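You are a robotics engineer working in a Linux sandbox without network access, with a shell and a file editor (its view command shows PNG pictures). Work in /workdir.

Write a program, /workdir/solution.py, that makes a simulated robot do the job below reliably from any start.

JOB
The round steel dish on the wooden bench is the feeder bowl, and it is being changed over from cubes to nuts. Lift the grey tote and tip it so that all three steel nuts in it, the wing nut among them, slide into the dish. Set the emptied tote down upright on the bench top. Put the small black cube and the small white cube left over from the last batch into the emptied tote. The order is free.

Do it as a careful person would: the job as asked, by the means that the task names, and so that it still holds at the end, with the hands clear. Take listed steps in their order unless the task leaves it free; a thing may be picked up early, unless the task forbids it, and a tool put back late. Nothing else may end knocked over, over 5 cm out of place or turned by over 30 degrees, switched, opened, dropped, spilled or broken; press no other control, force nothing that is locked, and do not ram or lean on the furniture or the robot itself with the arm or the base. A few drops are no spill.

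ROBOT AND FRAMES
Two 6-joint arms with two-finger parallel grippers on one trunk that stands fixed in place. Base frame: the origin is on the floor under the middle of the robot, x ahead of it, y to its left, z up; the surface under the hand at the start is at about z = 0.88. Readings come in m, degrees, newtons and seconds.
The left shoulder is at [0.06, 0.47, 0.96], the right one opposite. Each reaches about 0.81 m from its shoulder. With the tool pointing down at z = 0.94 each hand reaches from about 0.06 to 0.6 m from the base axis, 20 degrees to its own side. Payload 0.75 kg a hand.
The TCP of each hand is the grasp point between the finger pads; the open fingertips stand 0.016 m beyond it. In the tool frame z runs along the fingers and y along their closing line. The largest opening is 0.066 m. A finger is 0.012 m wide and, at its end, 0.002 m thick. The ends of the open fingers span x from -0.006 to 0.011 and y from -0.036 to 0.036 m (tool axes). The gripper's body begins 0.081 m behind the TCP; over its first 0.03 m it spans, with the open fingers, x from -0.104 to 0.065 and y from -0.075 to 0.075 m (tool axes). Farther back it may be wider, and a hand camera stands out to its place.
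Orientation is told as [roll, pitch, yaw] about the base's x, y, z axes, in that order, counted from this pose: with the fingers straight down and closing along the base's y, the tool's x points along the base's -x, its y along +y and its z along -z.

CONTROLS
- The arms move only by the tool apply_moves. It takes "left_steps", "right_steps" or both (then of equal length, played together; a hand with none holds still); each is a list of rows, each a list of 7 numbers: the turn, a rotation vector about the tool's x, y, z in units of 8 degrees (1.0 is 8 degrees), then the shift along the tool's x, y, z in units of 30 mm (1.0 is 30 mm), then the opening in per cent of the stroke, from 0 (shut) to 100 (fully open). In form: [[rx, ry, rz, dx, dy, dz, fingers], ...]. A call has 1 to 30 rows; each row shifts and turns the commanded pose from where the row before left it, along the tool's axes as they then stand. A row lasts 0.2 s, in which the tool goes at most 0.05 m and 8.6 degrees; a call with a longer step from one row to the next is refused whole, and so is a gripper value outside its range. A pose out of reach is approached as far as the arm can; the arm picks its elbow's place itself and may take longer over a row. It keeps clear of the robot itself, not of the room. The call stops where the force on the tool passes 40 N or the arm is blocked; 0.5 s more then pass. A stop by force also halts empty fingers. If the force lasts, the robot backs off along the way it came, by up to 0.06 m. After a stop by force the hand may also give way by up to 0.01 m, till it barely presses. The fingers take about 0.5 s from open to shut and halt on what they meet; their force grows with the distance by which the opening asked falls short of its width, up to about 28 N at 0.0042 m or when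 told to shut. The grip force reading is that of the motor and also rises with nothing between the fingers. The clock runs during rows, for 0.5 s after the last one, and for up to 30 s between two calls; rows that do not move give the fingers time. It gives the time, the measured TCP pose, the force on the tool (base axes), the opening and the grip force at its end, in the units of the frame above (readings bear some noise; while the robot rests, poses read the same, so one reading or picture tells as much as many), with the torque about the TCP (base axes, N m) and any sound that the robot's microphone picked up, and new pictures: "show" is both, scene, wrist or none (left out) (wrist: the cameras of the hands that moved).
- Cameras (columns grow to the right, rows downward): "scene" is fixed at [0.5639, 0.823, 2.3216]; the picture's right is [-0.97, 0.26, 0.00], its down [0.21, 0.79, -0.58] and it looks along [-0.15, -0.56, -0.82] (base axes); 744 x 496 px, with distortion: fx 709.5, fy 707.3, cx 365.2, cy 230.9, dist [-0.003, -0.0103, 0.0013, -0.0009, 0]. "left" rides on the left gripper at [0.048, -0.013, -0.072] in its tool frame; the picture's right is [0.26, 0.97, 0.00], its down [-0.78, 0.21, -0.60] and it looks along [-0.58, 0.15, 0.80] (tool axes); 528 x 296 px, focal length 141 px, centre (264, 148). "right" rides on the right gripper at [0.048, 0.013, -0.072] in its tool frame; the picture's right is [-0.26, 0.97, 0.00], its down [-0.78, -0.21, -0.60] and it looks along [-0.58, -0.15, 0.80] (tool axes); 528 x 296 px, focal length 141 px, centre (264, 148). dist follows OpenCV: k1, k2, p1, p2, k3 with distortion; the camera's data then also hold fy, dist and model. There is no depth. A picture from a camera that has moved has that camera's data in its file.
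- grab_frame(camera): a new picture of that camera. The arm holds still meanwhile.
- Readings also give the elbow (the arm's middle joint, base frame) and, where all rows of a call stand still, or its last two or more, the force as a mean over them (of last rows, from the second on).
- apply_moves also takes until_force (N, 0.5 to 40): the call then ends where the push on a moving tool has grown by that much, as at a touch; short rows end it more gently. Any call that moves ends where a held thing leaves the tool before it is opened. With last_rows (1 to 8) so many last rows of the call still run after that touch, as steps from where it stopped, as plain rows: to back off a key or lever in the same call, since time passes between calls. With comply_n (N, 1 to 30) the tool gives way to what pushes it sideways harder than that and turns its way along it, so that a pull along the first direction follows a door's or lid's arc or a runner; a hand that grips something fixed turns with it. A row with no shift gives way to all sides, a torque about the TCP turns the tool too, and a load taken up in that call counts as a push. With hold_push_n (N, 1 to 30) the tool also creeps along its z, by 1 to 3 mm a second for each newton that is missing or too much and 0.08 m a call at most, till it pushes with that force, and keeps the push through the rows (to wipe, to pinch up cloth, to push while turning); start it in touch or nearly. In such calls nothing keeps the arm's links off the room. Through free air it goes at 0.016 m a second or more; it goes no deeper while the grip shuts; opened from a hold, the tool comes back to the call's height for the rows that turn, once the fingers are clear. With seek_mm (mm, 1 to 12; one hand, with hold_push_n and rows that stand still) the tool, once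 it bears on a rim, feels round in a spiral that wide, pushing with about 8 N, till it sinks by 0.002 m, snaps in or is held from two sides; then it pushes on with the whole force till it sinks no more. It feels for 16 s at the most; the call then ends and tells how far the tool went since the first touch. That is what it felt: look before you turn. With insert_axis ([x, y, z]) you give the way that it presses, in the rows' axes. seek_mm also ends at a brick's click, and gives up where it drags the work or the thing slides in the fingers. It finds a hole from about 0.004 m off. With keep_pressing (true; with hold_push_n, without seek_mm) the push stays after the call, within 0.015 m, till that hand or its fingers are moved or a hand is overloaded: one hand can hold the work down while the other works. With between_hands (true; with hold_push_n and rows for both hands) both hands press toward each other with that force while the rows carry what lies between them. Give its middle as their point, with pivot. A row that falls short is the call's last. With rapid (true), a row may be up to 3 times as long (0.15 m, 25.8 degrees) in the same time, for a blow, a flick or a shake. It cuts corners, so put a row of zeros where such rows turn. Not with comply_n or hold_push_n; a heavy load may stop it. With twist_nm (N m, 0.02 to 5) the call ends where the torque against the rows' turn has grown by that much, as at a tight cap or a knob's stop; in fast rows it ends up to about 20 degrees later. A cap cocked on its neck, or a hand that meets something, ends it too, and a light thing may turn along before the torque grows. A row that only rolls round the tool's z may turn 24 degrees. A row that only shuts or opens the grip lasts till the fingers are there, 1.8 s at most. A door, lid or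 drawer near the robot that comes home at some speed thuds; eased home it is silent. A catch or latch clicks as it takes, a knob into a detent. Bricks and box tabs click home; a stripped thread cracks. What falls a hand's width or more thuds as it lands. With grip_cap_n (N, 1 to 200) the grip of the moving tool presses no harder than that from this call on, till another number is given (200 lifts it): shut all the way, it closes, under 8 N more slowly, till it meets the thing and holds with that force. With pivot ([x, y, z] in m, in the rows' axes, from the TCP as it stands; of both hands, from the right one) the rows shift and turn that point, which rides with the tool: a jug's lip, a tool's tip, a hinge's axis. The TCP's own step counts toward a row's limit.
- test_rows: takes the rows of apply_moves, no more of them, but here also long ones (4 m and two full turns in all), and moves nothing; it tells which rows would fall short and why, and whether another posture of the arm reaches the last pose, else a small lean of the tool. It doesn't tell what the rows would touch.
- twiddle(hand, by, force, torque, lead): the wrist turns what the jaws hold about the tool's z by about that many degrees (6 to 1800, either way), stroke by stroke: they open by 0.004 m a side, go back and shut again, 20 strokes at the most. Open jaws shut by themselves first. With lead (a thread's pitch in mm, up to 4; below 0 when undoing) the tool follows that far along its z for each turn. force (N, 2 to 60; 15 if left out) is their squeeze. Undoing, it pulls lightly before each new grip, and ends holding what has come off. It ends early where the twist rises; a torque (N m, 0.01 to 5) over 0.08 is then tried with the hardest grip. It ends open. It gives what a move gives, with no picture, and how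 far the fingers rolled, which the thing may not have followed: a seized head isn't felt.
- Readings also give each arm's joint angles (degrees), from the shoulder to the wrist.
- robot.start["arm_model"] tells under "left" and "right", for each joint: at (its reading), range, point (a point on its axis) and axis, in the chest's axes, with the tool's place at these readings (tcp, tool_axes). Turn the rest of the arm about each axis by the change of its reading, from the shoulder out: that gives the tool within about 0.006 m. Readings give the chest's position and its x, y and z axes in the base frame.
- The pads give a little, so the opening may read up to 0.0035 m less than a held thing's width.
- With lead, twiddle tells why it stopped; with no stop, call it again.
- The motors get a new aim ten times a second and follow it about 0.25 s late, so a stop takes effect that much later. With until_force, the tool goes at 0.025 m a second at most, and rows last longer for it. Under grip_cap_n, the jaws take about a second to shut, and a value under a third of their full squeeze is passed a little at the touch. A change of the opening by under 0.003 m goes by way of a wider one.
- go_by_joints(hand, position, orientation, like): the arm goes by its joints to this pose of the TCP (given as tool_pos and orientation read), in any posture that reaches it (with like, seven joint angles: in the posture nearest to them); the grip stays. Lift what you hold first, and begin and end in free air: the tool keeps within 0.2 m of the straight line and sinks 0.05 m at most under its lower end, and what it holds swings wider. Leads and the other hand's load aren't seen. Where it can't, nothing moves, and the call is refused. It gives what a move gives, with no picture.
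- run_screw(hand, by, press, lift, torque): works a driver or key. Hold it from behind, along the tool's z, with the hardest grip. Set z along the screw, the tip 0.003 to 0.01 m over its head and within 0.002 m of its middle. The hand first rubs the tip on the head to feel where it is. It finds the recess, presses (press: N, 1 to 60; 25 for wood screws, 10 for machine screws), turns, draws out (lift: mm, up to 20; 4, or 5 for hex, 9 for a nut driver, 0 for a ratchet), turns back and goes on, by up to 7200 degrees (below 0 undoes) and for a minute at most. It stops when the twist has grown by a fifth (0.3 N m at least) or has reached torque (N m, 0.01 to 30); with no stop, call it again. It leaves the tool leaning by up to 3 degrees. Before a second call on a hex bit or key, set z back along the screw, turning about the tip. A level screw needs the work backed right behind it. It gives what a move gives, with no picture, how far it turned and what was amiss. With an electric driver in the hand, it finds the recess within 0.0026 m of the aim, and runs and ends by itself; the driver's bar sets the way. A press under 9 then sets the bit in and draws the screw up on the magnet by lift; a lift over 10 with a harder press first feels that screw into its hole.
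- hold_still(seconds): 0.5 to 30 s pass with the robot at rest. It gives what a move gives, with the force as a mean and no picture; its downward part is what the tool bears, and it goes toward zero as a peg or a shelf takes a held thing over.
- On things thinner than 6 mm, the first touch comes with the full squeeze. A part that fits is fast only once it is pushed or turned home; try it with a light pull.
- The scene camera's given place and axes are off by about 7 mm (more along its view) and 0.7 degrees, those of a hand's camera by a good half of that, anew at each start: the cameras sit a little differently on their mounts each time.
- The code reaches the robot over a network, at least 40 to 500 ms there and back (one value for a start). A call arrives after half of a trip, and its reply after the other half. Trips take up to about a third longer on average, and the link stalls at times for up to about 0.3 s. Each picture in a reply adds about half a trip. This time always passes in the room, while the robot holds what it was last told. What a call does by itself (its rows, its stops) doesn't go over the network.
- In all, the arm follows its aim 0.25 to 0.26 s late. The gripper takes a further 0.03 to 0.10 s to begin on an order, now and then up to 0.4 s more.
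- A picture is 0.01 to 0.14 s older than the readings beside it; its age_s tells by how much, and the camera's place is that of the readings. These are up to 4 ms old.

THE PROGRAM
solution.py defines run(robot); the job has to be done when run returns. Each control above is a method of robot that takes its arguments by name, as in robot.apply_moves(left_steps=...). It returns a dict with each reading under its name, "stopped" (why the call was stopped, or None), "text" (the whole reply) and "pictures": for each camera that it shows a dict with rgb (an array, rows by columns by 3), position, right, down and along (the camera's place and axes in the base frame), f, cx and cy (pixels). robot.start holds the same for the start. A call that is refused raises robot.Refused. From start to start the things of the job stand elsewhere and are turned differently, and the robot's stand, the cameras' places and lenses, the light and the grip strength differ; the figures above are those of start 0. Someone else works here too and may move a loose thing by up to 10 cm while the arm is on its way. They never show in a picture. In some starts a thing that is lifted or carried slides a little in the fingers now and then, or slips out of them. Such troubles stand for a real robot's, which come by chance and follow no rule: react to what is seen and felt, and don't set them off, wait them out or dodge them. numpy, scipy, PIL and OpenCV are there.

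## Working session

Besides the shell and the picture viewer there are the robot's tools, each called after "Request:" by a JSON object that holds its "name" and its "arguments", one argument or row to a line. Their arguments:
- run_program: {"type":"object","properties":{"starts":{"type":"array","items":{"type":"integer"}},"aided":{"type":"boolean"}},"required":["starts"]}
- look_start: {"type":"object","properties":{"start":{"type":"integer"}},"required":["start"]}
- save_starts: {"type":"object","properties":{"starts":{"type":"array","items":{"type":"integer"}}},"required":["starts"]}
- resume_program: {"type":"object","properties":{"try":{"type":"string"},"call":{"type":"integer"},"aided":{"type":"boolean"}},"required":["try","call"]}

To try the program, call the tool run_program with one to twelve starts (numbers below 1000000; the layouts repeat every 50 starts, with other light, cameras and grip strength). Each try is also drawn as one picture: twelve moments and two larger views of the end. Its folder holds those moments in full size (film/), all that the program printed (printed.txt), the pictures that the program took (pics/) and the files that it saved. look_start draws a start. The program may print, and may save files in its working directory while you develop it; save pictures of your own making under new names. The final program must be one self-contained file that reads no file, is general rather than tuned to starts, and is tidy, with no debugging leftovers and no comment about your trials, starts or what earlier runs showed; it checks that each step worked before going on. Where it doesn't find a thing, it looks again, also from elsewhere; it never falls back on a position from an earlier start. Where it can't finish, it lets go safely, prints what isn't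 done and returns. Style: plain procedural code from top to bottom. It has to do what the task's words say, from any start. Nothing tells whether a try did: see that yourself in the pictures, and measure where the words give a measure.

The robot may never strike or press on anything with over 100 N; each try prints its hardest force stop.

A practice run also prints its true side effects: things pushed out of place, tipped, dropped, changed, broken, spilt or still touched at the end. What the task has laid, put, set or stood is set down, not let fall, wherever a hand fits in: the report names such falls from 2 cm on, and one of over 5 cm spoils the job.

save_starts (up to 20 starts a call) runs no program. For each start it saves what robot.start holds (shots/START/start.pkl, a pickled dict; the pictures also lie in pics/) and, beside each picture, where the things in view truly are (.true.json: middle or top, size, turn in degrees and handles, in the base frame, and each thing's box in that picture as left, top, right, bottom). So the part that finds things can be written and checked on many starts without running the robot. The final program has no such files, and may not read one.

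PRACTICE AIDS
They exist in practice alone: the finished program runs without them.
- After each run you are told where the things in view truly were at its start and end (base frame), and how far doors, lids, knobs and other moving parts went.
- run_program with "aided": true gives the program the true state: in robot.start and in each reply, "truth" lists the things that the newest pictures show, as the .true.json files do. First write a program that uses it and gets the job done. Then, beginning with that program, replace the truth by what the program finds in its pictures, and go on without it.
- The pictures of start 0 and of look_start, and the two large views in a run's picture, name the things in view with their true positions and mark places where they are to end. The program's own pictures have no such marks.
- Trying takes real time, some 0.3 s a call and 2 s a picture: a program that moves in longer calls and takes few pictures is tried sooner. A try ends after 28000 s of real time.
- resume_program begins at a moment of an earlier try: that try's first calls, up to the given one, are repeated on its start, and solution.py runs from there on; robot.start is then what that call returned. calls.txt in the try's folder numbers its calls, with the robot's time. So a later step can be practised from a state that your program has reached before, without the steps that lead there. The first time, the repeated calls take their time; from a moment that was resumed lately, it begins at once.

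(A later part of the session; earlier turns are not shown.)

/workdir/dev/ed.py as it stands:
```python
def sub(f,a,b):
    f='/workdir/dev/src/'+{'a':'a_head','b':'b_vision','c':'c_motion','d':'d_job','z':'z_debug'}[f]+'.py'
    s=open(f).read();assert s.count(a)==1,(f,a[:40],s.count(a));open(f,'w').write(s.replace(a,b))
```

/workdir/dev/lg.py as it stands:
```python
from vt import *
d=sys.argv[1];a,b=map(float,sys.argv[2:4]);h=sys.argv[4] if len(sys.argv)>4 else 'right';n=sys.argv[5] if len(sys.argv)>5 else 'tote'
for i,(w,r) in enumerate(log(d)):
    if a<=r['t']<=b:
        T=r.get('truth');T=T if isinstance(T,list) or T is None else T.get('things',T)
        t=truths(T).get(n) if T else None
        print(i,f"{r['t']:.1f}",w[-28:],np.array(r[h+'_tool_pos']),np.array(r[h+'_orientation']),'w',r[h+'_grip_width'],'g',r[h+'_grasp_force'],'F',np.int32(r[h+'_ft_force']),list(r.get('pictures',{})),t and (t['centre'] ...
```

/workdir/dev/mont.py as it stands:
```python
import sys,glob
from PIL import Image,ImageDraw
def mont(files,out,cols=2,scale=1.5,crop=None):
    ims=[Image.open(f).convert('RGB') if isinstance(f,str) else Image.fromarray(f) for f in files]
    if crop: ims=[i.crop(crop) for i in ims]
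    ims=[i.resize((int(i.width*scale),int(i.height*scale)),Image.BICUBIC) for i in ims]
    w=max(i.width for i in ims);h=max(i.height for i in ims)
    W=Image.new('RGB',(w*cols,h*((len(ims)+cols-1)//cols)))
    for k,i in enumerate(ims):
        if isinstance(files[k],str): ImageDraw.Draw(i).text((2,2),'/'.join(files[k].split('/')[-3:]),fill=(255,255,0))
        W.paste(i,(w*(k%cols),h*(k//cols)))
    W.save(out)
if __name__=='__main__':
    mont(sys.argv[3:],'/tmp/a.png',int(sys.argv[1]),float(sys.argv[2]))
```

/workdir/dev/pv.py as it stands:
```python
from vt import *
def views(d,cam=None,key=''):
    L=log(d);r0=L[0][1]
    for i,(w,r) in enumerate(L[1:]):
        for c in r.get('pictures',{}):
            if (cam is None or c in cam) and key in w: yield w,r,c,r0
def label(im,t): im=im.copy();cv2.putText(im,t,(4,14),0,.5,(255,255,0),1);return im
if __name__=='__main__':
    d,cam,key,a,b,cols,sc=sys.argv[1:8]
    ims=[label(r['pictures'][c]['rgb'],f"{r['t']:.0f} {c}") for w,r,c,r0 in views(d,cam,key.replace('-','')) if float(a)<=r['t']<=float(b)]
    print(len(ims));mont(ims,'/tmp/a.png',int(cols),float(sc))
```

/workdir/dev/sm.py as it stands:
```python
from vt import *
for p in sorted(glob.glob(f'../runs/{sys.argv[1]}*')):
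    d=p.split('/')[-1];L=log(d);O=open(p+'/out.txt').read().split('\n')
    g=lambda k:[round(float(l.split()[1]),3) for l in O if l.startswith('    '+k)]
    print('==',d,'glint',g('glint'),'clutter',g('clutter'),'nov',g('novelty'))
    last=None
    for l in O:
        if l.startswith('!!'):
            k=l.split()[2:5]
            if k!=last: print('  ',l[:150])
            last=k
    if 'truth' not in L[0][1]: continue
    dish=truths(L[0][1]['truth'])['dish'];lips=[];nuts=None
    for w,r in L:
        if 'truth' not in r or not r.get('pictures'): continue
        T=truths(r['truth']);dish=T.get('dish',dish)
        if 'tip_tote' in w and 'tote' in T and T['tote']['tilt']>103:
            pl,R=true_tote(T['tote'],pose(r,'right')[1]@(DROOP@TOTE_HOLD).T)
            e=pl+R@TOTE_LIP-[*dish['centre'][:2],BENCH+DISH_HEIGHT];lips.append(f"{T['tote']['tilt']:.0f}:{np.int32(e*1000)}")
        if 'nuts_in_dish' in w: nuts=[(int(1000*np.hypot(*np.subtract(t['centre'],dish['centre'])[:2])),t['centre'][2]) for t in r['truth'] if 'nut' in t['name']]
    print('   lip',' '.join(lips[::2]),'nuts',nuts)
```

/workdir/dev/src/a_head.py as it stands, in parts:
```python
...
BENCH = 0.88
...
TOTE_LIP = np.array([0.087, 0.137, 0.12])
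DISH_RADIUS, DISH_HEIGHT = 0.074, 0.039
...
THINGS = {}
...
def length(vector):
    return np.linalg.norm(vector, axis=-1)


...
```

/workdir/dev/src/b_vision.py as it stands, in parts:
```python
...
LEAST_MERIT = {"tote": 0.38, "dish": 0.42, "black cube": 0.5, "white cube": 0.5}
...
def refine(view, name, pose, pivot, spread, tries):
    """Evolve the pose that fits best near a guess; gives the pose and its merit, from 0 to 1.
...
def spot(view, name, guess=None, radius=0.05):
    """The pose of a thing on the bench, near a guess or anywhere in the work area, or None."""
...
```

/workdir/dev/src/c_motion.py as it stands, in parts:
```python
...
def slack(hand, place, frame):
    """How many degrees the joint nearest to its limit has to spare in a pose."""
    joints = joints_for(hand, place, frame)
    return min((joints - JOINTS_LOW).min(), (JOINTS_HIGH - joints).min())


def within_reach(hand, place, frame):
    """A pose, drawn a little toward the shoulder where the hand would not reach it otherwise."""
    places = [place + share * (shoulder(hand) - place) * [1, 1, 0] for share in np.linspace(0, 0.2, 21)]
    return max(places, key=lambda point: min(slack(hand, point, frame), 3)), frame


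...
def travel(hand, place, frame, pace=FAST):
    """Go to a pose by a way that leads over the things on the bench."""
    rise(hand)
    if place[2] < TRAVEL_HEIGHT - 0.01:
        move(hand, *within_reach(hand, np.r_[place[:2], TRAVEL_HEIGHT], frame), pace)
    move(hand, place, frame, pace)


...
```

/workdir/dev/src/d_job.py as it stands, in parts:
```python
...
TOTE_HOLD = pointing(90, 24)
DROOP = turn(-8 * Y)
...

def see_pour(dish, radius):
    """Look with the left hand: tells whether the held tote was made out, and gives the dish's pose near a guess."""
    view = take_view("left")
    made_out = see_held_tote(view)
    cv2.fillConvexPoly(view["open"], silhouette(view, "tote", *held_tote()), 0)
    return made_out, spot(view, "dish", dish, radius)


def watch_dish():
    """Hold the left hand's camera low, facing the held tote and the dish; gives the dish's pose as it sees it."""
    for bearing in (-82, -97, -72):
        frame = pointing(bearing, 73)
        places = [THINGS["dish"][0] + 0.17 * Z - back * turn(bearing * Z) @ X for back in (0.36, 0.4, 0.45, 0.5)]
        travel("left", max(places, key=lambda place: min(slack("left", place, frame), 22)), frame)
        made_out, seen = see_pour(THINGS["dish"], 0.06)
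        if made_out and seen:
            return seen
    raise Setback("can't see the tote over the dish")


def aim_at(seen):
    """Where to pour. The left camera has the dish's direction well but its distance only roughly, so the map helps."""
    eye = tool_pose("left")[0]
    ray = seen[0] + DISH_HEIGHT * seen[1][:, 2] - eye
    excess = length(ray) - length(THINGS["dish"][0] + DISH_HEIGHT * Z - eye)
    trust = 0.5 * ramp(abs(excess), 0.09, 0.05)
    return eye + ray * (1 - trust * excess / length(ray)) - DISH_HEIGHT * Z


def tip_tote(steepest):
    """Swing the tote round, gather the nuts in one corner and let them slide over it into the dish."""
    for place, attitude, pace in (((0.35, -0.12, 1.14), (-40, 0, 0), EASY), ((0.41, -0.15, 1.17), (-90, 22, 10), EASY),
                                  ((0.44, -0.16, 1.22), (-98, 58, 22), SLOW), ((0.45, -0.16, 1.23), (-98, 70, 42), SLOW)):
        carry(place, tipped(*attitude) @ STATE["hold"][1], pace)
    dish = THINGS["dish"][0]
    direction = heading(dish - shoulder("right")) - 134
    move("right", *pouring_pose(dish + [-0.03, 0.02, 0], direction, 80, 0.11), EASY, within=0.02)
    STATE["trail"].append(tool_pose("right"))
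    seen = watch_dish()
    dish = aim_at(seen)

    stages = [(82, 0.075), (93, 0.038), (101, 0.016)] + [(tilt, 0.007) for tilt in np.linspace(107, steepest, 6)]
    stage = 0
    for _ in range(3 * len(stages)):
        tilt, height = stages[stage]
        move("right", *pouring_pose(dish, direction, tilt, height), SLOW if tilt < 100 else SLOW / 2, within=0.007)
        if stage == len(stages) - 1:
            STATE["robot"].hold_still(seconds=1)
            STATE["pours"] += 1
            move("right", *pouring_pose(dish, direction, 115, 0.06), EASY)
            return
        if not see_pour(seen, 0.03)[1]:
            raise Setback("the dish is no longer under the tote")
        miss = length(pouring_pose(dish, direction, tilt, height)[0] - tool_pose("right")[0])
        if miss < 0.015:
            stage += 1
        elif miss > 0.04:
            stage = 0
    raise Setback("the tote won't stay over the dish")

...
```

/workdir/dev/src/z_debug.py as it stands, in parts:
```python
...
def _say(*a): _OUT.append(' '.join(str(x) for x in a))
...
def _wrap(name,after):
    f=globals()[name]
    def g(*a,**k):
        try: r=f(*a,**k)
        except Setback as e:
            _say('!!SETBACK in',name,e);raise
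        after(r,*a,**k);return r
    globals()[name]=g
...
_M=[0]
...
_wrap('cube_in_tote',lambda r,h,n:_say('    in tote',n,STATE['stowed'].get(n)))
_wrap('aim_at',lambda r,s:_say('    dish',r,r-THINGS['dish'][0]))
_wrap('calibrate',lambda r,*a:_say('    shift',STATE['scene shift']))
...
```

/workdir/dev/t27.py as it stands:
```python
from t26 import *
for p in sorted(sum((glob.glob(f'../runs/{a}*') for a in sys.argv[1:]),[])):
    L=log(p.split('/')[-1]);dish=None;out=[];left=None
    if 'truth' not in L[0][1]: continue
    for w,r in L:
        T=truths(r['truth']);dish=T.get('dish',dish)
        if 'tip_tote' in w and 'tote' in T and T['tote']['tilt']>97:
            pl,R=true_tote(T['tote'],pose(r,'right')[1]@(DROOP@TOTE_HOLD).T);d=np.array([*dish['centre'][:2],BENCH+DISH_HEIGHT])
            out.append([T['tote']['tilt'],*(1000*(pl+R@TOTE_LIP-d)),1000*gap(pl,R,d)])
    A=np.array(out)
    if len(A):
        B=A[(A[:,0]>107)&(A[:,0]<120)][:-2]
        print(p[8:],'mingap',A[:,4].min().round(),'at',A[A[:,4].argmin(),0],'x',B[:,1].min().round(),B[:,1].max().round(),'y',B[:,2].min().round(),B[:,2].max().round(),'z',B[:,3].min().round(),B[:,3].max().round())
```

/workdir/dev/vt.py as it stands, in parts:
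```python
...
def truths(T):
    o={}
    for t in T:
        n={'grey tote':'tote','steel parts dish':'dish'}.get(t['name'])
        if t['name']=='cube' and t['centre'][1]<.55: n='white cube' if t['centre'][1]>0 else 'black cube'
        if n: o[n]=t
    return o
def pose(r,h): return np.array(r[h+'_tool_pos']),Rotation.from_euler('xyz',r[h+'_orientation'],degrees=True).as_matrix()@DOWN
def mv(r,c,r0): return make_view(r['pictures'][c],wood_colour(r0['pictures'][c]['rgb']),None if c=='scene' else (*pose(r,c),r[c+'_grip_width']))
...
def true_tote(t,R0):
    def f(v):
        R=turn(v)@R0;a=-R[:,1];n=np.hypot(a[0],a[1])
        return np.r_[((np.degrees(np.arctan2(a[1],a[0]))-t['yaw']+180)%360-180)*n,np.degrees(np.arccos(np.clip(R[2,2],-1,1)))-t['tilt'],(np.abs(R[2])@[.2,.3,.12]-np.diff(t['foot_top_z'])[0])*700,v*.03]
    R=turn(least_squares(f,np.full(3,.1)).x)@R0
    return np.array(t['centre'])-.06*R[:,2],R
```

Request:
{"name": "run_program", "arguments": {
  "starts": [136,304,344,305,306,307,308],
  "aided": true
}}

```text
start 136: the program ran to its end; ended at 250 s after 164 calls; force stops 0; side effects: none; picture: runs/017_start136/film.png
truly, at the start (base frame, m): grey tote middle [0.47, 0.05, 0.94], turned -90.0 degrees; steel parts dish middle [0.604, -0.207, 0.901], turned 176.0 degrees; nut middle [0.47, 0.05, 0.888], turned -90.0 degrees; wing nut middle [0.5, 0.025, 0.894], turned -90.0 degrees; nut middle [0.47, 0.0, 0.888], turned -90.0 degrees; side bench top top [0.588, -0.07, 0.88], turned -90.0 degrees; cube middle [0.351, -0.178, 0.892], turned 118.0 degrees; cube middle [0.464, 0.252, 0.892], turned 23.0 degrees; pen middle [0.368, 0.794, 0.961], turned -93.0 degrees; pen middle [0.368, 0.836, 0.961], turned -88.0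 degrees; cube middle [0.276, 0.796, 0.897], turned -89.0 degrees; spray bottle trigger middle [0.732, 0.402, 1.105], turned to -0.0 degrees (shut 0.0, open 20.0)
truly, at the end (base frame, m): grey tote middle [0.394, 0.043, 0.94], turned -90.0 degrees; steel parts dish middle [0.604, -0.207, 0.901], turned 176.0 degrees; nut middle [0.605, -0.253, 0.902], turned 112.0 degrees; wing nut middle [0.576, -0.253, 0.904], turned 3.0 degrees; nut middle [0.583, -0.234, 0.902], turned -73.0 degrees; side bench top top [0.588, -0.07, 0.88], turned -90.0 degrees; cube middle [0.392, 0.08, 0.896], turned 89.0 degrees; cube middle [0.398, -0.002, 0.896], turned 3.0 degrees
truly, parts that move: spray bottle trigger turns from 0 (shut) to 20 (open) degrees: -0 at the start, -0 to -0 on the way, -0 at the end; second socket switch turns from -7 (shut) to 7 (open) degrees: 7 at the start, 7 to 7 on the way, 7 at the end; right side bench drawer slides from 0 (shut) to 385 (open) mm: 0 at the start, 0 to 0 on the way, 0 at the end; socket switch turns from -7 (shut) to 7 (open) degrees: -7 at the start, -7 to -7 on the way, -7 at the end
Done: tote emptied and set down
Done: nuts seen in the dish and none beside it
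Done: black cube put into the tote
Done: white cube put into the tote
Done: hands clear

start 304: the program ran to its end; ended at 400 s after 287 calls; force stops 0; side effects: spare cube2 on the floor; picture: runs/017_start304/film.png
truly, at the start (base frame, m): grey tote middle [0.47, 0.05, 0.94], turned -90.0 degrees; steel parts dish middle [0.526, -0.203, 0.901], turned -172.0 degrees; nut middle [0.47, 0.05, 0.888], turned -90.0 degrees; wing nut middle [0.5, 0.025, 0.894], turned -90.0 degrees; nut middle [0.47, 0.0, 0.888], turned -90.0 degrees; side bench top top [0.588, -0.07, 0.88], turned -90.0 degrees; cube middle [0.324, -0.214, 0.892], turned 138.0 degrees; cube middle [0.42, 0.302, 0.892], turned -44.0 degrees; pen middle [0.368, 0.794, 0.961], turned -93.0 degrees; pen middle [0.368, 0.836, 0.961], turned -88.0 degrees; cube middle [0.276, 0.796, 0.897], turned -89.0 degrees; spray bottle trigger middle [0.732, 0.402, 1.105], turned to -0.0 degrees (shut 0.0, open 20.0)
truly, at the end (base frame, m): grey tote middle [0.39, 0.022, 0.94], turned -91.0 degrees; steel parts dish middle [0.532, -0.197, 0.901], turned -164.0 degrees; nut middle [0.539, -0.182, 0.902], turned 126.0 degrees; wing nut middle [0.5, -0.22, 0.899], turned 153.0 degrees; nut middle [0.54, -0.169, 0.898], turned 77.0 degrees; side bench top top [0.588, -0.07, 0.88], turned -90.0 degrees; cube middle [0.387, -0.023, 0.896], turned -92.0 degrees
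truly, parts that move: spray bottle trigger turns from 0 (shut) to 20 (open) degrees: -0 at the start, -0 to -0 on the way, -0 at the end; left side bench drawer slides from 0 (shut) to 385 (open) mm: 0 at the start, 0 to 0 on the way, 0 at the end; right side bench drawer slides from 0 (shut) to 385 (open) mm: 0 at the start, 0 to 0 on the way, 0 at the end; socket switch turns from -7 (shut) to 7 (open) degrees: -7 at the start, -7 to -7 on the way, -7 at the end; second socket switch turns from -7 (shut) to 7 (open) degrees: 7 at the start, 7 to 7 on the way, 7 at the end
Setback: the tote slipped.
Setback: can't find the black cube.
Setback: the right arm is blocked.
Setback: can't find the black cube.
Setback: can't find the black cube.
Setback: can't find the black cube.
Setback: can't find the black cube.
Setback: the right arm is blocked.
Done: tote emptied and set down
Done: nuts seen in the dish and none beside it
NOT DONE: black cube put into the tote
Done: white cube put into the tote
Done: hands clear

start 344: the program ran to its end; ended at 343 s after 229 calls; force stops 0; side effects: none; picture: runs/017_start344/film.png
truly, at the start (base frame, m): grey tote middle [0.47, 0.05, 0.94], turned -90.0 degrees; steel parts dish middle [0.59, -0.236, 0.901], turned -144.0 degrees; nut middle [0.47, 0.05, 0.888], turned -90.0 degrees; wing nut middle [0.5, 0.025, 0.894], turned -90.0 degrees; nut middle [0.47, 0.0, 0.888], turned -90.0 degrees; side bench top top [0.588, -0.07, 0.88], turned -90.0 degrees; cube middle [0.366, -0.177, 0.892], turned 23.0 degrees; cube middle [0.51, 0.253, 0.892], turned -94.0 degrees
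truly, at the end (base frame, m): grey tote middle [0.416, 0.025, 0.94], turned -90.0 degrees; steel parts dish middle [0.587, -0.235, 0.901], turned -142.0 degrees; nut middle [0.605, -0.238, 0.898], turned -82.0 degrees; wing nut middle [0.578, -0.243, 0.905], turned -120.0 degrees; side bench top top [0.588, -0.07, 0.88], turned -90.0 degrees; cube middle [0.419, 0.068, 0.896], turned 0.0 degrees; cube middle [0.409, 0.002, 0.896], turned -90.0 degrees
truly, parts that move: left side bench drawer slides from 0 (shut) to 385 (open) mm: 0 at the start, 0 to 0 on the way, 0 at the end; spray bottle trigger turns from 0 (shut) to 20 (open) degrees: -0 at the start, -0 to -0 on the way, -0 at the end; right side bench drawer slides from 0 (shut) to 385 (open) mm: 0 at the start, 0 to 0 on the way, 0 at the end; socket switch turns from -7 (shut) to 7 (open) degrees: -7 at the start, -7 to -7 on the way, -7 at the end; second socket switch turns from -7 (shut) to 7 (open) degrees: 7 at the start, 7 to 7 on the way, 7 at the end
Setback: the tote slipped.
Setback: the black cube is not where it was.
Setback: the black cube is not where it was.
Setback: the black cube is not where it was.
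Setback: the black cube is not where it was.
Done: tote emptied and set down
Done: nuts seen in the dish and none beside it
Done: black cube put into the tote
Done: white cube put into the tote
Done: hands clear

start 305: the program ran to its end; ended at 633 s after 438 calls; force stops 0; side effects: box was dropped, not set down; picture: runs/017_start305/film.png
truly, at the start (base frame, m): grey tote middle [0.42, 0.0, 0.94], turned -90.0 degrees; steel parts dish middle [0.557, -0.284, 0.901], turned 78.0 degrees; nut middle [0.42, 0.0, 0.888], turned -90.0 degrees; wing nut middle [0.45, -0.025, 0.894], turned -90.0 degrees; nut middle [0.42, -0.05, 0.888], turned -90.0 degrees; side bench top top [0.538, -0.12, 0.88], turned -90.0 degrees; cube middle [0.342, -0.282, 0.892], turned 20.0 degrees; cube middle [0.382, 0.274, 0.892], turned -96.0 degrees; pen middle [0.318, 0.744, 0.961], turned -93.0 degrees; pen middle [0.318, 0.786, 0.961], turned -88.0 degrees; cube middle [0.226, 0.746, 0.897], turned -89.0 degrees; spray bottle trigger middle [0.682, 0.352, 1.105], turned to -0.0 degrees (shut 0.0, open 20.0); worn pen middle [0.318, 0.828, 0.961], turned -96.0 degrees; lid middle [0.7, -0.32, 1.09], turned -90.0 degrees; cube middle [0.226, 0.788, 0.897], turned -91.0 degrees; microfibre cloth middle [0.433, -0.463, 0.883], its own corners [[0.286, -0.33, 0.883], [0.297, -0.59, 0.883], [0.563, -0.586, 0.883], [0.552, -0.33, 0.885]], 100% lying open
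truly, at the end (base frame, m): grey tote middle [0.42, 0.021, 0.94], turned -90.0 degrees; steel parts dish middle [0.558, -0.283, 0.901], turned 80.0 degrees; nut middle [0.554, -0.278, 0.902], turned -178.0 degrees; wing nut middle [0.534, -0.314, 0.9], turned 7.0 degrees; nut middle [0.54, -0.267, 0.898], turned -117.0 degrees; side bench top top [0.538, -0.12, 0.88], turned -90.0 degrees; cube middle [0.342, -0.282, 0.892], turned 20.0 degrees; cube middle [0.382, 0.274, 0.892], turned -96.0 degrees
truly, parts that move: spray bottle trigger turns from 0 (shut) to 20 (open) degrees: -0 at the start, -0 to -0 on the way, -0 at the end; second socket switch turns from -7 (shut) to 7 (open) degrees: 7 at the start, 7 to 7 on the way, 7 at the end; socket switch turns from -7 (shut) to 7 (open) degrees: -7 at the start, -7 to -7 on the way, -7 at the end
Setback: the tote slipped.
Setback: the left hand can't reach [0.6  0.07 1.05].
Setback: the dish is no longer under the tote.
Setback: the dish is no longer under the tote.
Setback: the dish is no longer under the tote.
Setback: the left hand can't reach [0.6  0.07 1.05].
Setback: the left hand can't reach [0.6  0.07 1.05].
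NOT DONE: tote emptied and set down
NOT DONE: nuts seen in the dish and none beside it
NOT DONE: black cube put into the tote
NOT DONE: white cube put into the tote
Done: hands clear

start 306: the program ran to its end; ended at 250 s after 188 calls; force stops 0; side effects: none; picture: runs/017_start306/film.png
truly, at the start (base frame, m): grey tote middle [0.42, 0.0, 0.94], turned -90.0 degrees; steel parts dish middle [0.549, -0.3, 0.903], turned -148.0 degrees; nut middle [0.42, 0.0, 0.888], turned -90.0 degrees; wing nut middle [0.45, -0.025, 0.894], turned -90.0 degrees; nut middle [0.42, -0.05, 0.888], turned -90.0 degrees; side bench top top [0.538, -0.12, 0.88], turned -90.0 degrees; cube middle [0.262, -0.243, 0.892], turned 148.0 degrees; cube middle [0.505, 0.198, 0.892], turned 43.0 degrees; pen middle [0.318, 0.744, 0.961], turned -93.0 degrees; pen middle [0.318, 0.786, 0.961], turned -88.0 degrees; cube middle [0.226, 0.746, 0.897], turned -89.0 degrees; spray bottle trigger middle [0.682, 0.352, 1.105], turned to -0.0 degrees (shut 0.0, open 20.0); worn pen middle [0.318, 0.828, 0.961], turned -96.0 degrees; microfibre cloth middle [0.433, -0.463, 0.883], its own corners [[0.286, -0.33, 0.883], [0.297, -0.59, 0.883], [0.563, -0.586, 0.883], [0.552, -0.327, 0.881]], 100% lying open; cube middle [0.226, 0.788, 0.897], turned -91.0 degrees; lid middle [0.7, -0.32, 1.09], turned -90.0 degrees
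truly, at the end (base frame, m): grey tote middle [0.408, 0.0, 0.94], turned -93.0 degrees; steel parts dish middle [0.549, -0.3, 0.903], turned -148.0 degrees; nut middle [0.543, -0.297, 0.904], turned 163.0 degrees; wing nut middle [0.511, -0.316, 0.903], turned 42.0 degrees; nut middle [0.516, -0.328, 0.901], turned 95.0 degrees; side bench top top [0.538, -0.12, 0.88], turned -90.0 degrees; cube middle [0.413, 0.049, 0.896], turned 87.0 degrees; cube middle [0.41, -0.029, 0.896], turned 3.0 degrees
truly, parts that move: spray bottle trigger turns from 0 (shut) to 20 (open) degrees: -0 at the start, -0 to -0 on the way, -0 at the end; second socket switch turns from -7 (shut) to 7 (open) degrees: 7 at the start, 7 to 7 on the way, 7 at the end; socket switch turns from -7 (shut) to 7 (open) degrees: -7 at the start, -7 to -7 on the way, -7 at the end
Setback: the black cube slipped.
Done: tote emptied and set down
Done: nuts seen in the dish and none beside it
Done: black cube put into the tote
Done: white cube put into the tote
Done: hands clear

start 307: the program ran to its end; ended at 145 s after 96 calls; force stops 0; side effects: box was dropped, not set down; picture: runs/017_start307/film.png
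truly, at the start (base frame, m): grey tote middle [0.42, 0.0, 0.94], turned -90.0 degrees; steel parts dish middle [0.515, -0.284, 0.901], turned 52.0 degrees; nut middle [0.42, 0.0, 0.888], turned -90.0 degrees; wing nut middle [0.45, -0.025, 0.894], turned -90.0 degrees; nut middle [0.42, -0.05, 0.888], turned -90.0 degrees; side bench top top [0.538, -0.12, 0.88], turned -90.0 degrees; cube middle [0.279, -0.297, 0.892], turned -84.0 degrees; cube middle [0.531, 0.179, 0.892], turned 156.0 degrees; pen middle [0.318, 0.744, 0.961], turned -93.0 degrees; pen middle [0.318, 0.786, 0.961], turned -88.0 degrees; cube middle [0.226, 0.746, 0.897], turned -89.0 degrees; spray bottle trigger middle [0.682, 0.352, 1.105], turned to -0.0 degrees (shut 0.0, open 20.0); worn pen middle [0.318, 0.828, 0.961], turned -96.0 degrees; microfibre cloth middle [0.433, -0.463, 0.883], its own corners [[0.286, -0.33, 0.883], [0.297, -0.59, 0.883], [0.563, -0.586, 0.883], [0.552, -0.327, 0.886]], 100% lying open; cube middle [0.226, 0.788, 0.897], turned -91.0 degrees; lid middle [0.7, -0.32, 1.09], turned -90.0 degrees
truly, at the end (base frame, m): grey tote middle [0.476, 0.029, 0.94], turned -169.0 degrees; steel parts dish middle [0.515, -0.284, 0.901], turned 52.0 degrees; nut middle [0.611, 0.0, 0.888], turned 102.0 degrees; wing nut middle [0.594, -0.003, 0.894], turned 67.0 degrees; nut middle [0.549, 0.004, 0.888], turned -19.0 degrees; side bench top top [0.538, -0.12, 0.88], turned -90.0 degrees; cube middle [0.279, -0.297, 0.892], turned -84.0 degrees; cube middle [0.531, 0.179, 0.892], turned 156.0 degrees
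truly, parts that move: spray bottle trigger turns from 0 (shut) to 20 (open) degrees: -0 at the start, -0 to -0 on the way, -0 at the end; socket switch turns from -7 (shut) to 7 (open) degrees: -7 at the start, -7 to -7 on the way, -7 at the end; second socket switch turns from -7 (shut) to 7 (open) degrees: 7 at the start, 7 to 7 on the way, 7 at the end
Setback: the tote slipped.
Setback: the dish is no longer under the tote.
Setback: the tote slipped.
Setback: the right hand can't reach [0.28 0.08 1.09].
Setback: the right hand can't reach [0.28 0.08 1.09].
Setback: the right hand can't reach [0.28 0.08 1.09].
Setback: the right hand can't reach [0.28 0.08 1.09].
NOT DONE: tote emptied and set down
NOT DONE: nuts seen in the dish and none beside it
NOT DONE: black cube put into the tote
NOT DONE: white cube put into the tote
Done: hands clear

start 308: the program ran to its end; ended at 207 s after 147 calls; force stops 0; side effects: none; picture: runs/017_start308/film.png
truly, at the start (base frame, m): grey tote middle [0.42, 0.0, 0.94], turned -90.0 degrees; steel parts dish middle [0.548, -0.297, 0.903], turned 117.0 degrees; nut middle [0.42, 0.0, 0.888], turned -90.0 degrees; wing nut middle [0.45, -0.025, 0.894], turned -90.0 degrees; nut middle [0.42, -0.05, 0.888], turned -90.0 degrees; side bench top top [0.538, -0.12, 0.88], turned -90.0 degrees; cube middle [0.258, -0.203, 0.892], turned -74.0 degrees; cube middle [0.454, 0.18, 0.892], turned -23.0 degrees; pen middle [0.318, 0.744, 0.961], turned -93.0 degrees; pen middle [0.318, 0.786, 0.961], turned -88.0 degrees; cube middle [0.226, 0.746, 0.897], turned -89.0 degrees; spray bottle trigger middle [0.682, 0.352, 1.105], turned to -0.0 degrees (shut 0.0, open 20.0); worn pen middle [0.318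, 0.828, 0.961], turned -96.0 degrees; lid middle [0.7, -0.32, 1.09], turned -90.0 degrees; microfibre cloth middle [0.433, -0.463, 0.883], its own corners [[0.286, -0.33, 0.883], [0.297, -0.59, 0.883], [0.563, -0.586, 0.883], [0.552, -0.327, 0.881]], 100% lying open; cube middle [0.226, 0.788, 0.897], turned -91.0 degrees
truly, at the end (base frame, m): grey tote middle [0.419, -0.023, 0.94], turned -91.0 degrees; steel parts dish middle [0.548, -0.298, 0.903], turned 117.0 degrees; nut middle [0.568, -0.344, 0.901], turned -148.0 degrees; wing nut middle [0.51, -0.292, 0.901], turned 17.0 degrees; nut middle [0.532, -0.335, 0.905], turned 15.0 degrees; cube middle [0.42, 0.017, 0.896], turned -3.0 degrees; cube middle [0.449, 0.193, 0.892], turned -27.0 degrees
truly, parts that move: spray bottle trigger turns from 0 (shut) to 20 (open) degrees: -0 at the start, -0 to -0 on the way, -0 at the end; right side bench drawer slides from 0 (shut) to 385 (open) mm: 0 at the start, 0 to 0 on the way, 0 at the end; second socket switch turns from -7 (shut) to 7 (open) degrees: 7 at the start, 7 to 7 on the way, 7 at the end; left side bench drawer slides from 0 (shut) to 385 (open) mm: 0 at the start, 0 to 0 on the way, 0 at the end; socket switch turns from -7 (shut) to 7 (open) degrees: -7 at the start, -7 to -7 on the way, -7 at the end
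Setback: the white cube slipped.
Done: tote emptied and set down
Done: nuts seen in the dish and none beside it
Done: black cube put into the tote
Done: white cube put into the tote
Done: hands clear
```

```bash
cd /workdir/dev && python3 t27.py 017; grep -v "scene" ../runs/017_start305/out.txt | grep -E "held|dish|!!|tip_tote r \[ 0.5" | cut -c1-125 | sed -n 1,48p
```

```text
017_start136 mingap 18.0 at 116.0 x 7.0 9.0 y 8.0 12.0 z 3.0 5.0
017_start304 mingap 6.0 at 106.0 x 1.0 4.0 y 21.0 25.0 z 5.0 16.0
017_start305 mingap 12.0 at 100.0 x 5.0 7.0 y 31.0 41.0 z 6.0 23.0
017_start306 mingap 18.0 at 123.0 x 6.0 11.0 y 10.0 14.0 z 9.0 23.0
017_start308 mingap 23.0 at 124.0 x 10.0 13.0 y 21.0 22.0 z 15.0 23.0
017_start344 mingap 18.0 at 111.0 x 7.0 11.0 y 12.0 14.0 z 7.0 23.0
!! 24.5 tip_tote heard: thud
!! 24.5 tip_tote weak grip right 0.0 0.0655 [0.3191, -0.0247, 1.0748]
!! injected 24.5 tip_tote
!!SETBACK in move the tote slipped
68.1 tip_tote r [ 0.511 -0.155  1.247] err [ 0 -2  9] lead [0 2 4] F 2 w 0.005 q [32  4 70 11 41 95]
71.9 tip_tote/watch_dish l [0.504 0.064 1.069] err [-3 -3 -1] lead [3 3 5] F 18 w 0.066 q [ 27  25  78  77  53 -94]
72.8 tip_tote/watch_dish l [0.511 0.067 1.057] err [ 2 -1  7] lead [ 0  4 -1] F 6 w 0.066 q [  26   26   80   82   52 -100]
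    held True [0.388 0.522] [29 18 29] [ 5  9 11]
    search dish wrist [0.37 0.35 0.31] [ 0.58  -0.229  0.888] [13  4 10]
75.1 tip_tote/watch_dish l [0.571 0.09  1.07 ] err [ 0 -2  0] lead [0 2 3] F 31 w 0.066 q [ 19  49  36  71  79 -81]
!!SETBACK in move the left hand can't reach [0.6  0.07 1.05]
    held True [0.545 0.546] [ 0  4 10] [1 1 6]
151.3 tip_tote r [ 0.512 -0.145  1.234] err [1 0 9] lead [-1  0  4] F 2 w 0.0038 q [32  7 66 11 46 97]
155.2 tip_tote/watch_dish l [0.505 0.071 1.069] err [-3  2  0] lead [ 3 -2  4] F 17 w 0.066 q [ 26  25  79  78  54 -94]
156.0 tip_tote/watch_dish l [0.514 0.07  1.057] err [4 1 6] lead [-1 -3 -2] F 7 w 0.066 q [  26   26   80   82   52 -100]
    held True [0.381 0.412] [36 21 24] [-3  9 11]
    search dish wrist [0.42 0.34 0.29] [ 0.579 -0.288  0.873] [13  5  0]
    dish [ 0.581 -0.29   0.875] [ 0.022 -0.003 -0.005]
159.9 tip_tote r [ 0.598 -0.159  1.222] err [1 0 1] lead [-1  0 12] F 33 w 0.0038 q [24 25 41 20 57 91]
    held True [0.473 0.474] [34 28 24] [ 3  9 10]
    search dish wrist [0.74 0.46 0.31] [ 0.544 -0.296  0.843] [ 2 -2  0]
166.7 tip_tote r [ 0.579 -0.189  1.192] err [ 1  0 -1] lead [-10  -2  33] F 16 w 0.0039 q [17 12 76 60 38 52]
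    held True [0.505 0.504] [41 25 32] [ 0  8 11]
    search dish wrist [0.71 0.46 0.35] [ 0.543 -0.288  0.846] [ 3 -2  1]
172.7 tip_tote r [ 0.571 -0.22   1.185] err [0 0 5] lead [-10  -2  28] F 21 w 0.0039 q [14  7 88 83 35 32]
    held True [0.456 0.456] [43 22 38] [ 0  8 11]
    search dish wrist [0.74 0.46 0.33] [ 0.543 -0.287  0.846] [ 3 -2  3]
178.0 tip_tote r [ 0.564 -0.244  1.178] err [0 0 2] lead [-9 -2 26] F 19 w 0.0039 q [ 11   5  96 100  38  17]
    held True [0.473 0.472] [45 18 43] [-1  7 10]
    search dish wrist [0.7  0.34] [ 0.543 -0.283  0.847] [ 3 -1 -3]
    held True [0.559 0.562] [ 0 11  8] [0 0 8]
258.9 tip_tote r [ 0.51  -0.146  1.241] err [ 1 -3  9] lead [-1  3  4] F 1 w 0.0039 q [33  5 68 10 43 99]
262.7 tip_tote/watch_dish l [0.504 0.074 1.068] err [-4  2 -2] lead [ 4 -2  6] F 16 w 0.066 q [ 26  24  80  78  54 -95]
263.5 tip_tote/watch_dish l [0.512 0.072 1.057] err [3 0 7] lead [ 0 -2 -1] F 6 w 0.066 q [  26   26   81   82   52 -100]
    held True [0.328 0.483] [40 20 23] [-2  9 11]
    search dish wrist [0.68 0.34 0.28] [ 0.544 -0.279  0.848] [  4  -2 -15]
    dish [ 0.542 -0.278  0.85 ] [-0.016  0.007 -0.03 ]
266.1 tip_tote r [ 0.56  -0.149  1.197] err [ 0 -1  2] lead [ 0  1 11] F 27 w 0.0039 q [27 15 61 21 47 88]
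    held True [0.436 0.435] [35 26 28] [ 1 13 10]
    search dish wrist [0.74 0.74 0.72] [ 0.543 -0.29   0.845] [ 4 -2 -4]
272.2 tip_tote r [ 0.541 -0.179  1.174] err [1 0 1] lead [-9 -3 27] F 19 w 0.0039 q [21  6 85 56 34 54]
    held True [0.349 0.382] [34 17 33] [-3  6 12]
    search dish wrist [0.69] [ 0.542 -0.288  0.845] [ 4 -1  0]
282.0 tip_tote r [ 0.523 -0.216  1.159] err [-2  0  3] lead [-7 -2 24] F 18 w 0.0039 q [ 18  -1 104  95  27  20]
    held True [0.477 0.477] [40 13 40] [-3  4 11]
    search dish wrist [0.59] [ 0.544 -0.253  0.857] [ 5 -3  7]
287.7 tip_tote r [ 0.523 -0.242  1.154] err [ 0 -1  0] lead [-7 -1 23] F 18 w 0.0039 q [ 14  -1 111 115  34   2]
    held True [0.457 0.455] [46 13 43] [-2  8 10]
```

```bash
cd /workdir/dev && cat > t35.py <<'E'
from vt import *
from pv import views
from multiprocessing import Pool
def one(p):
    d=p.split('/')[-1];V=[(r,r0) for w,r,c,r0 in views(d,'left','tip_tote')]
    if not V: return
    out=[];last=-99
    for k,(r,r0) in enumerate(V):
      if r['t']>last+30 and 'dish' in truths(r['truth']):
        T=truths(r['truth']);true=np.array([*T['dish']['centre'][:2],BENCH]);mp=r['est']['map']-DISH_HEIGHT*Z if 'est' in r else true
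        v=mv(r,'left',r0);eye=v['position'];row=[]
        for s in(.012,.025):
            (pl,F),m=refine(v,'dish',(mp,np.eye(3)),eye,[s,s,.004,0,3.5,3.5,3.5],6000)
            row+=[m,1000*(length(pl+DISH_HEIGHT*F[:,2]-eye)-length(mp+DISH_HEIGHT*Z-eye))]
        ideal=old=np.nan
        if 'est' in r and k+4<len(V) and 'est' in V[k+3][0]:
            q=V[k+3][0];tp,R=true_tote(truths(q['truth'])['tote'],pose(q,'right')[1]@(DROOP@TOTE_HOLD).T)
            ideal=1000*(length(q['est']['lip']+true+DISH_HEIGHT*Z-(tp+R@TOTE_LIP)-eye)-length(mp+DISH_HEIGHT*Z-eye));old=1000*(length(r['est']['vis']-eye)-length(mp+DISH_HEIGHT*Z-eye))
        out.append((d,row+[old,ideal,pl[2]]))
      last=r['t']
    return out
R=sum([o for o in Pool(2).map(one,sorted(glob.glob('../runs/01[2-7]*'))) if o],[])
A=np.array([r for d,r in R])
for d,r in R:
    if d[:3]=='017' or min(r[0],r[2])<.58: print(d,np.round(r,2))
B=A[~np.isnan(A[:,5])]
for c in(1,3,4): print(c,[(t,(t*B[:,c]-B[:,5]).mean().round(1),(t*B[:,c]-B[:,5]).std().round(1)) for t in(0,.5,.75,1)])
E
python3 t35.py | sed 's/np.float64//g'
```

```text
014_start141 [ 0.57 -6.28  0.57 -5.77 -4.43  6.06  0.88]
017_start136 [0.66 0.34 0.65 2.55  nan  nan 0.89]
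017_start304 [ 0.81 -5.83  0.81 -6.27   nan   nan  0.88]
017_start305 [ 0.74 12.17  0.74 13.03   nan   nan  0.85]
017_start305 [ 0.74 15.66  0.74 16.36   nan   nan  0.84]
017_start305 [ 0.75 13.47  0.75 15.65   nan   nan  0.84]
017_start305 [ 0.71 13.14  0.72 12.19   nan   nan  0.85]
017_start305 [ 0.72 10.46  0.72  9.75   nan   nan  0.85]
017_start305 [ 0.74 13.38  0.74 13.57   nan   nan  0.85]
017_start306 [0.59 1.66 0.59 2.15  nan  nan 0.9 ]
017_start307 [ 0.7  11.    0.7  10.44   nan   nan  0.86]
017_start308 [ 0.6  -2.28  0.59 -1.52   nan   nan  0.89]
017_start344 [0.67 3.96 0.67 1.3   nan  nan 0.89]
1 [(0, (-1.3), (9.4)), (0.5, (-0.8), (6.2)), (0.75, (-0.5), (5.6)), (1, (-0.3), (5.9))]
3 [(0, (-1.3), (9.4)), (0.5, (-0.5), (6.0)), (0.75, (-0.2), (5.4)), (1, (0.2), (6.0))]
4 [(0, (-1.3), (9.4)), (0.5, (0.5), (8.4)), (0.75, (1.5), (8.8)), (1, (2.4), (9.8))]
```

```bash
cd /workdir/dev && cat > /tmp/e.py <<'E'
import sys;sys.path.insert(0,'/workdir/dev')
from ed import sub
s=open('/workdir/dev/src/d_job.py').read()
sub('d',s[s.index('def aim_at('):s.index('def tip_tote(')],'')
sub('d','def see_pour(dish, radius):','def see_pour(dish, doubt):')
sub('d','''    return made_out, spot(view, "dish", dish, radius)
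''','''    seen, merit = refine(view, "dish", dish, view["position"], doubt * np.array([0.025, 0.025, 0.004, 0, 3.5, 3.5, 3.5]), 6000)
    return made_out, seen if merit > LEAST_MERIT["dish"] and length(seen[0] - dish[0]) < 0.13 * doubt else None
''')
sub('d','see_pour(THINGS["dish"], 0.06)','see_pour(THINGS["dish"], 1)')
sub('d','see_pour(seen, 0.03)','see_pour(seen, 0.25)')
sub('d','    dish = aim_at(seen)\n','    dish = seen[0] + DISH_HEIGHT * (seen[1][:, 2] - Z)\n')
sub('d','''        travel("left", max(places, key=lambda place: min(slack("left", place, frame), 22)), frame)
''','''        nearest = max(places, key=lambda place: min(slack("left", place, frame), 22))
        travel("left", *within_reach("left", nearest, frame))
''')
sub('z',"_wrap('aim_at',lambda r,s:_say('    dish',r,r-THINGS['dish'][0]))","_wrap('see_pour',lambda r,g,s:_say('    dish',round(_M[-1],2),r[1] and np.int32(1000*(r[1][0]-g[0]))))")
E
python3 /tmp/e.py; sed -i "s/'nov',g('novelty'))/'nov',g('novelty'),'dish',min(g('dish')+[1]))/" sm.py; python3 lg.py 017_start304 24 50 | cut -c1-190; python3 lg.py 017_start304 24 50 right "black cube" | sed 's/.*(\[/[/' | uniq | cut -c1-30 | tr '\n' ' '
```

```text
15 24.0 take_tote [0.319 0.031 0.987] [ -7.  -24.   90.7] w 0.0056 g 24.6 F [14 24 -2] [] ([0.405, 0.031, 0.964], -91.0, 1, [0.902, 1.026])
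16 25.9 take_tote [0.31  0.009 1.052] [ -7.1 -22.2  91.7] w 0.0056 g 25.2 F [  0   1 -15] [] ([0.396, 0.01, 1.029], -90.0, 1, [0.966, 1.093])
17 27.7 tip_tote [ 0.338 -0.059  1.105] [ -8.3 -22.2  70.1] w 0.0056 g 25.0 F [12 20  2] [] ([0.417, -0.09, 1.084], -112.0, 1, [1.021, 1.147])
18 29.9 tip_tote [ 0.336 -0.06   1.103] [ -7.5 -21.4  69.2] w 0.0264 g 0.1 F [0 0 0] [] ([0.356, -0.064, 0.94], -124.0, 0, [0.88, 1.0])
19 31.3 tip_tote [ 0.353 -0.115  1.145] [ -8.4 -21.2  54.5] w 0.0002 g 19.3 F [11 15  8] [] ([0.356, -0.064, 0.94], -124.0, 0, [0.88, 1.0])
20 32.6 let_go [ 0.353 -0.116  1.146] [ -8.5 -21.1  54.4] w 0.0002 g 19.5 F [6 8 2] [] ([0.356, -0.064, 0.94], -124.0, 0, [0.88, 1.0])
21 34.0 let_go [ 0.353 -0.116  1.146] [ -8.4 -21.4  54.1] w 0.038 g 0.0 F [10 17 12] [] ([0.356, -0.064, 0.94], -124.0, 0, [0.88, 1.0])
22 36.1 let_go/park [ 0.109 -0.203  1.116] [ 1.8  2.1 76.9] w 0.0659 g 0.0 F [ 4 12  7] [] ([0.356, -0.064, 0.94], -124.0, 0, [0.88, 1.0])
23 36.1 locate [ 0.109 -0.203  1.116] [ 1.8  2.1 76.9] w 0.0659 g 0.0 F [ 4 12  7] ['scene'] ([0.356, -0.064, 0.94], -124.0, 0, [0.88, 1.0])
24 39.7 take_tote/close_in [ 0.216 -0.106  1.101] [  1.4 -20.9  56.5] w 0.0659 g 0.0 F [ -5 -11  -7] [] ([0.356, -0.064, 0.94], -124.0, 0, [0.88, 1.0])
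25 39.7 take_tote/close_in [ 0.216 -0.106  1.101] [  1.4 -20.9  56.5] w 0.0659 g 0.0 F [ -5 -11  -7] ['right'] ([0.356, -0.064, 0.94], -124.0, 0, [0.88, 1.0])
26 41.8 take_tote/close_in [ 0.257 -0.051  1.052] [  0.7 -19.1  53. ] w 0.0659 g 0.1 F [ -6 -13  -5] [] ([0.356, -0.064, 0.94], -124.0, 0, [0.88, 1.0])
27 42.8 take_tote/close_in [ 0.265 -0.043  1.046] [  0.1 -22.4  53.6] w 0.0659 g 0.1 F [1 2 6] [] ([0.356, -0.064, 0.94], -124.0, 0, [0.88, 1.0])
28 42.8 take_tote/close_in [ 0.265 -0.043  1.046] [  0.1 -22.4  53.6] w 0.0659 g 0.1 F [1 2 6] ['right'] ([0.356, -0.064, 0.94], -124.0, 0, [0.88, 1.0])
29 45.0 take_tote/close_in [ 0.278 -0.02   0.962] [  1.1 -17.1  52.4] w 0.0659 g 0.1 F [ -7 -13  -1] [] ([0.356, -0.064, 0.94], -124.0, 0, [0.88, 1.0])
30 46.0 take_tote/close_in [ 0.289 -0.011  0.957] [  0.4 -20.9  53.4] w 0.0659 g 0.0 F [0 3 6] [] ([0.356, -0.064, 0.94], -124.0, 0, [0.88, 1.0])
31 46.8 take_tote/close_in [ 0.288 -0.014  0.953] [  0.1 -20.4  53.3] w 0.0659 g 0.0 F [2 4 6] [] ([0.356, -0.064, 0.94], -124.0, 0, [0.88, 1.0])
32 48.5 take_tote [ 0.288 -0.014  0.952] [ -0.7 -20.4  54.6] w 0.0074 g 25.1 F [0 5 8] [] ([0.356, -0.064, 0.94], -124.0, 0, [0.88, 1.0])
33 48.5 take_tote [ 0.288 -0.014  0.952] [ -0.7 -20.4  54.6] w 0.0074 g 25.1 F [0 5 8] ['scene'] ([0.356, -0.064, 0.94], -124.0, 0, [0.88, 1.0])
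[0.324, -0.214, 0.892], 138.0, [0.251, -0.358, 0.352], 119.0, [0.539, -0.24, 0.012], 140.0,  23 36.1 locate [ 0.109 -0.203  24 39.7 take_tote/close_in [ 0 25 39.7 take_tote/close_in [ 0 26 41.8 take_tote/close_in [ 0 27 42.8 take_tote/close_in [ 0 28 42.8 take_tote/close_in [ 0 29 45.0 take_tote/close_in [ 0 30 46.0 take_tote/close_in [ 0 31 46.8 take_tote/close_in [ 0 32 48.5 take_tote [ 0.288 -0.0 33 48.5 take_tote [ 0.288 -0.0 
```

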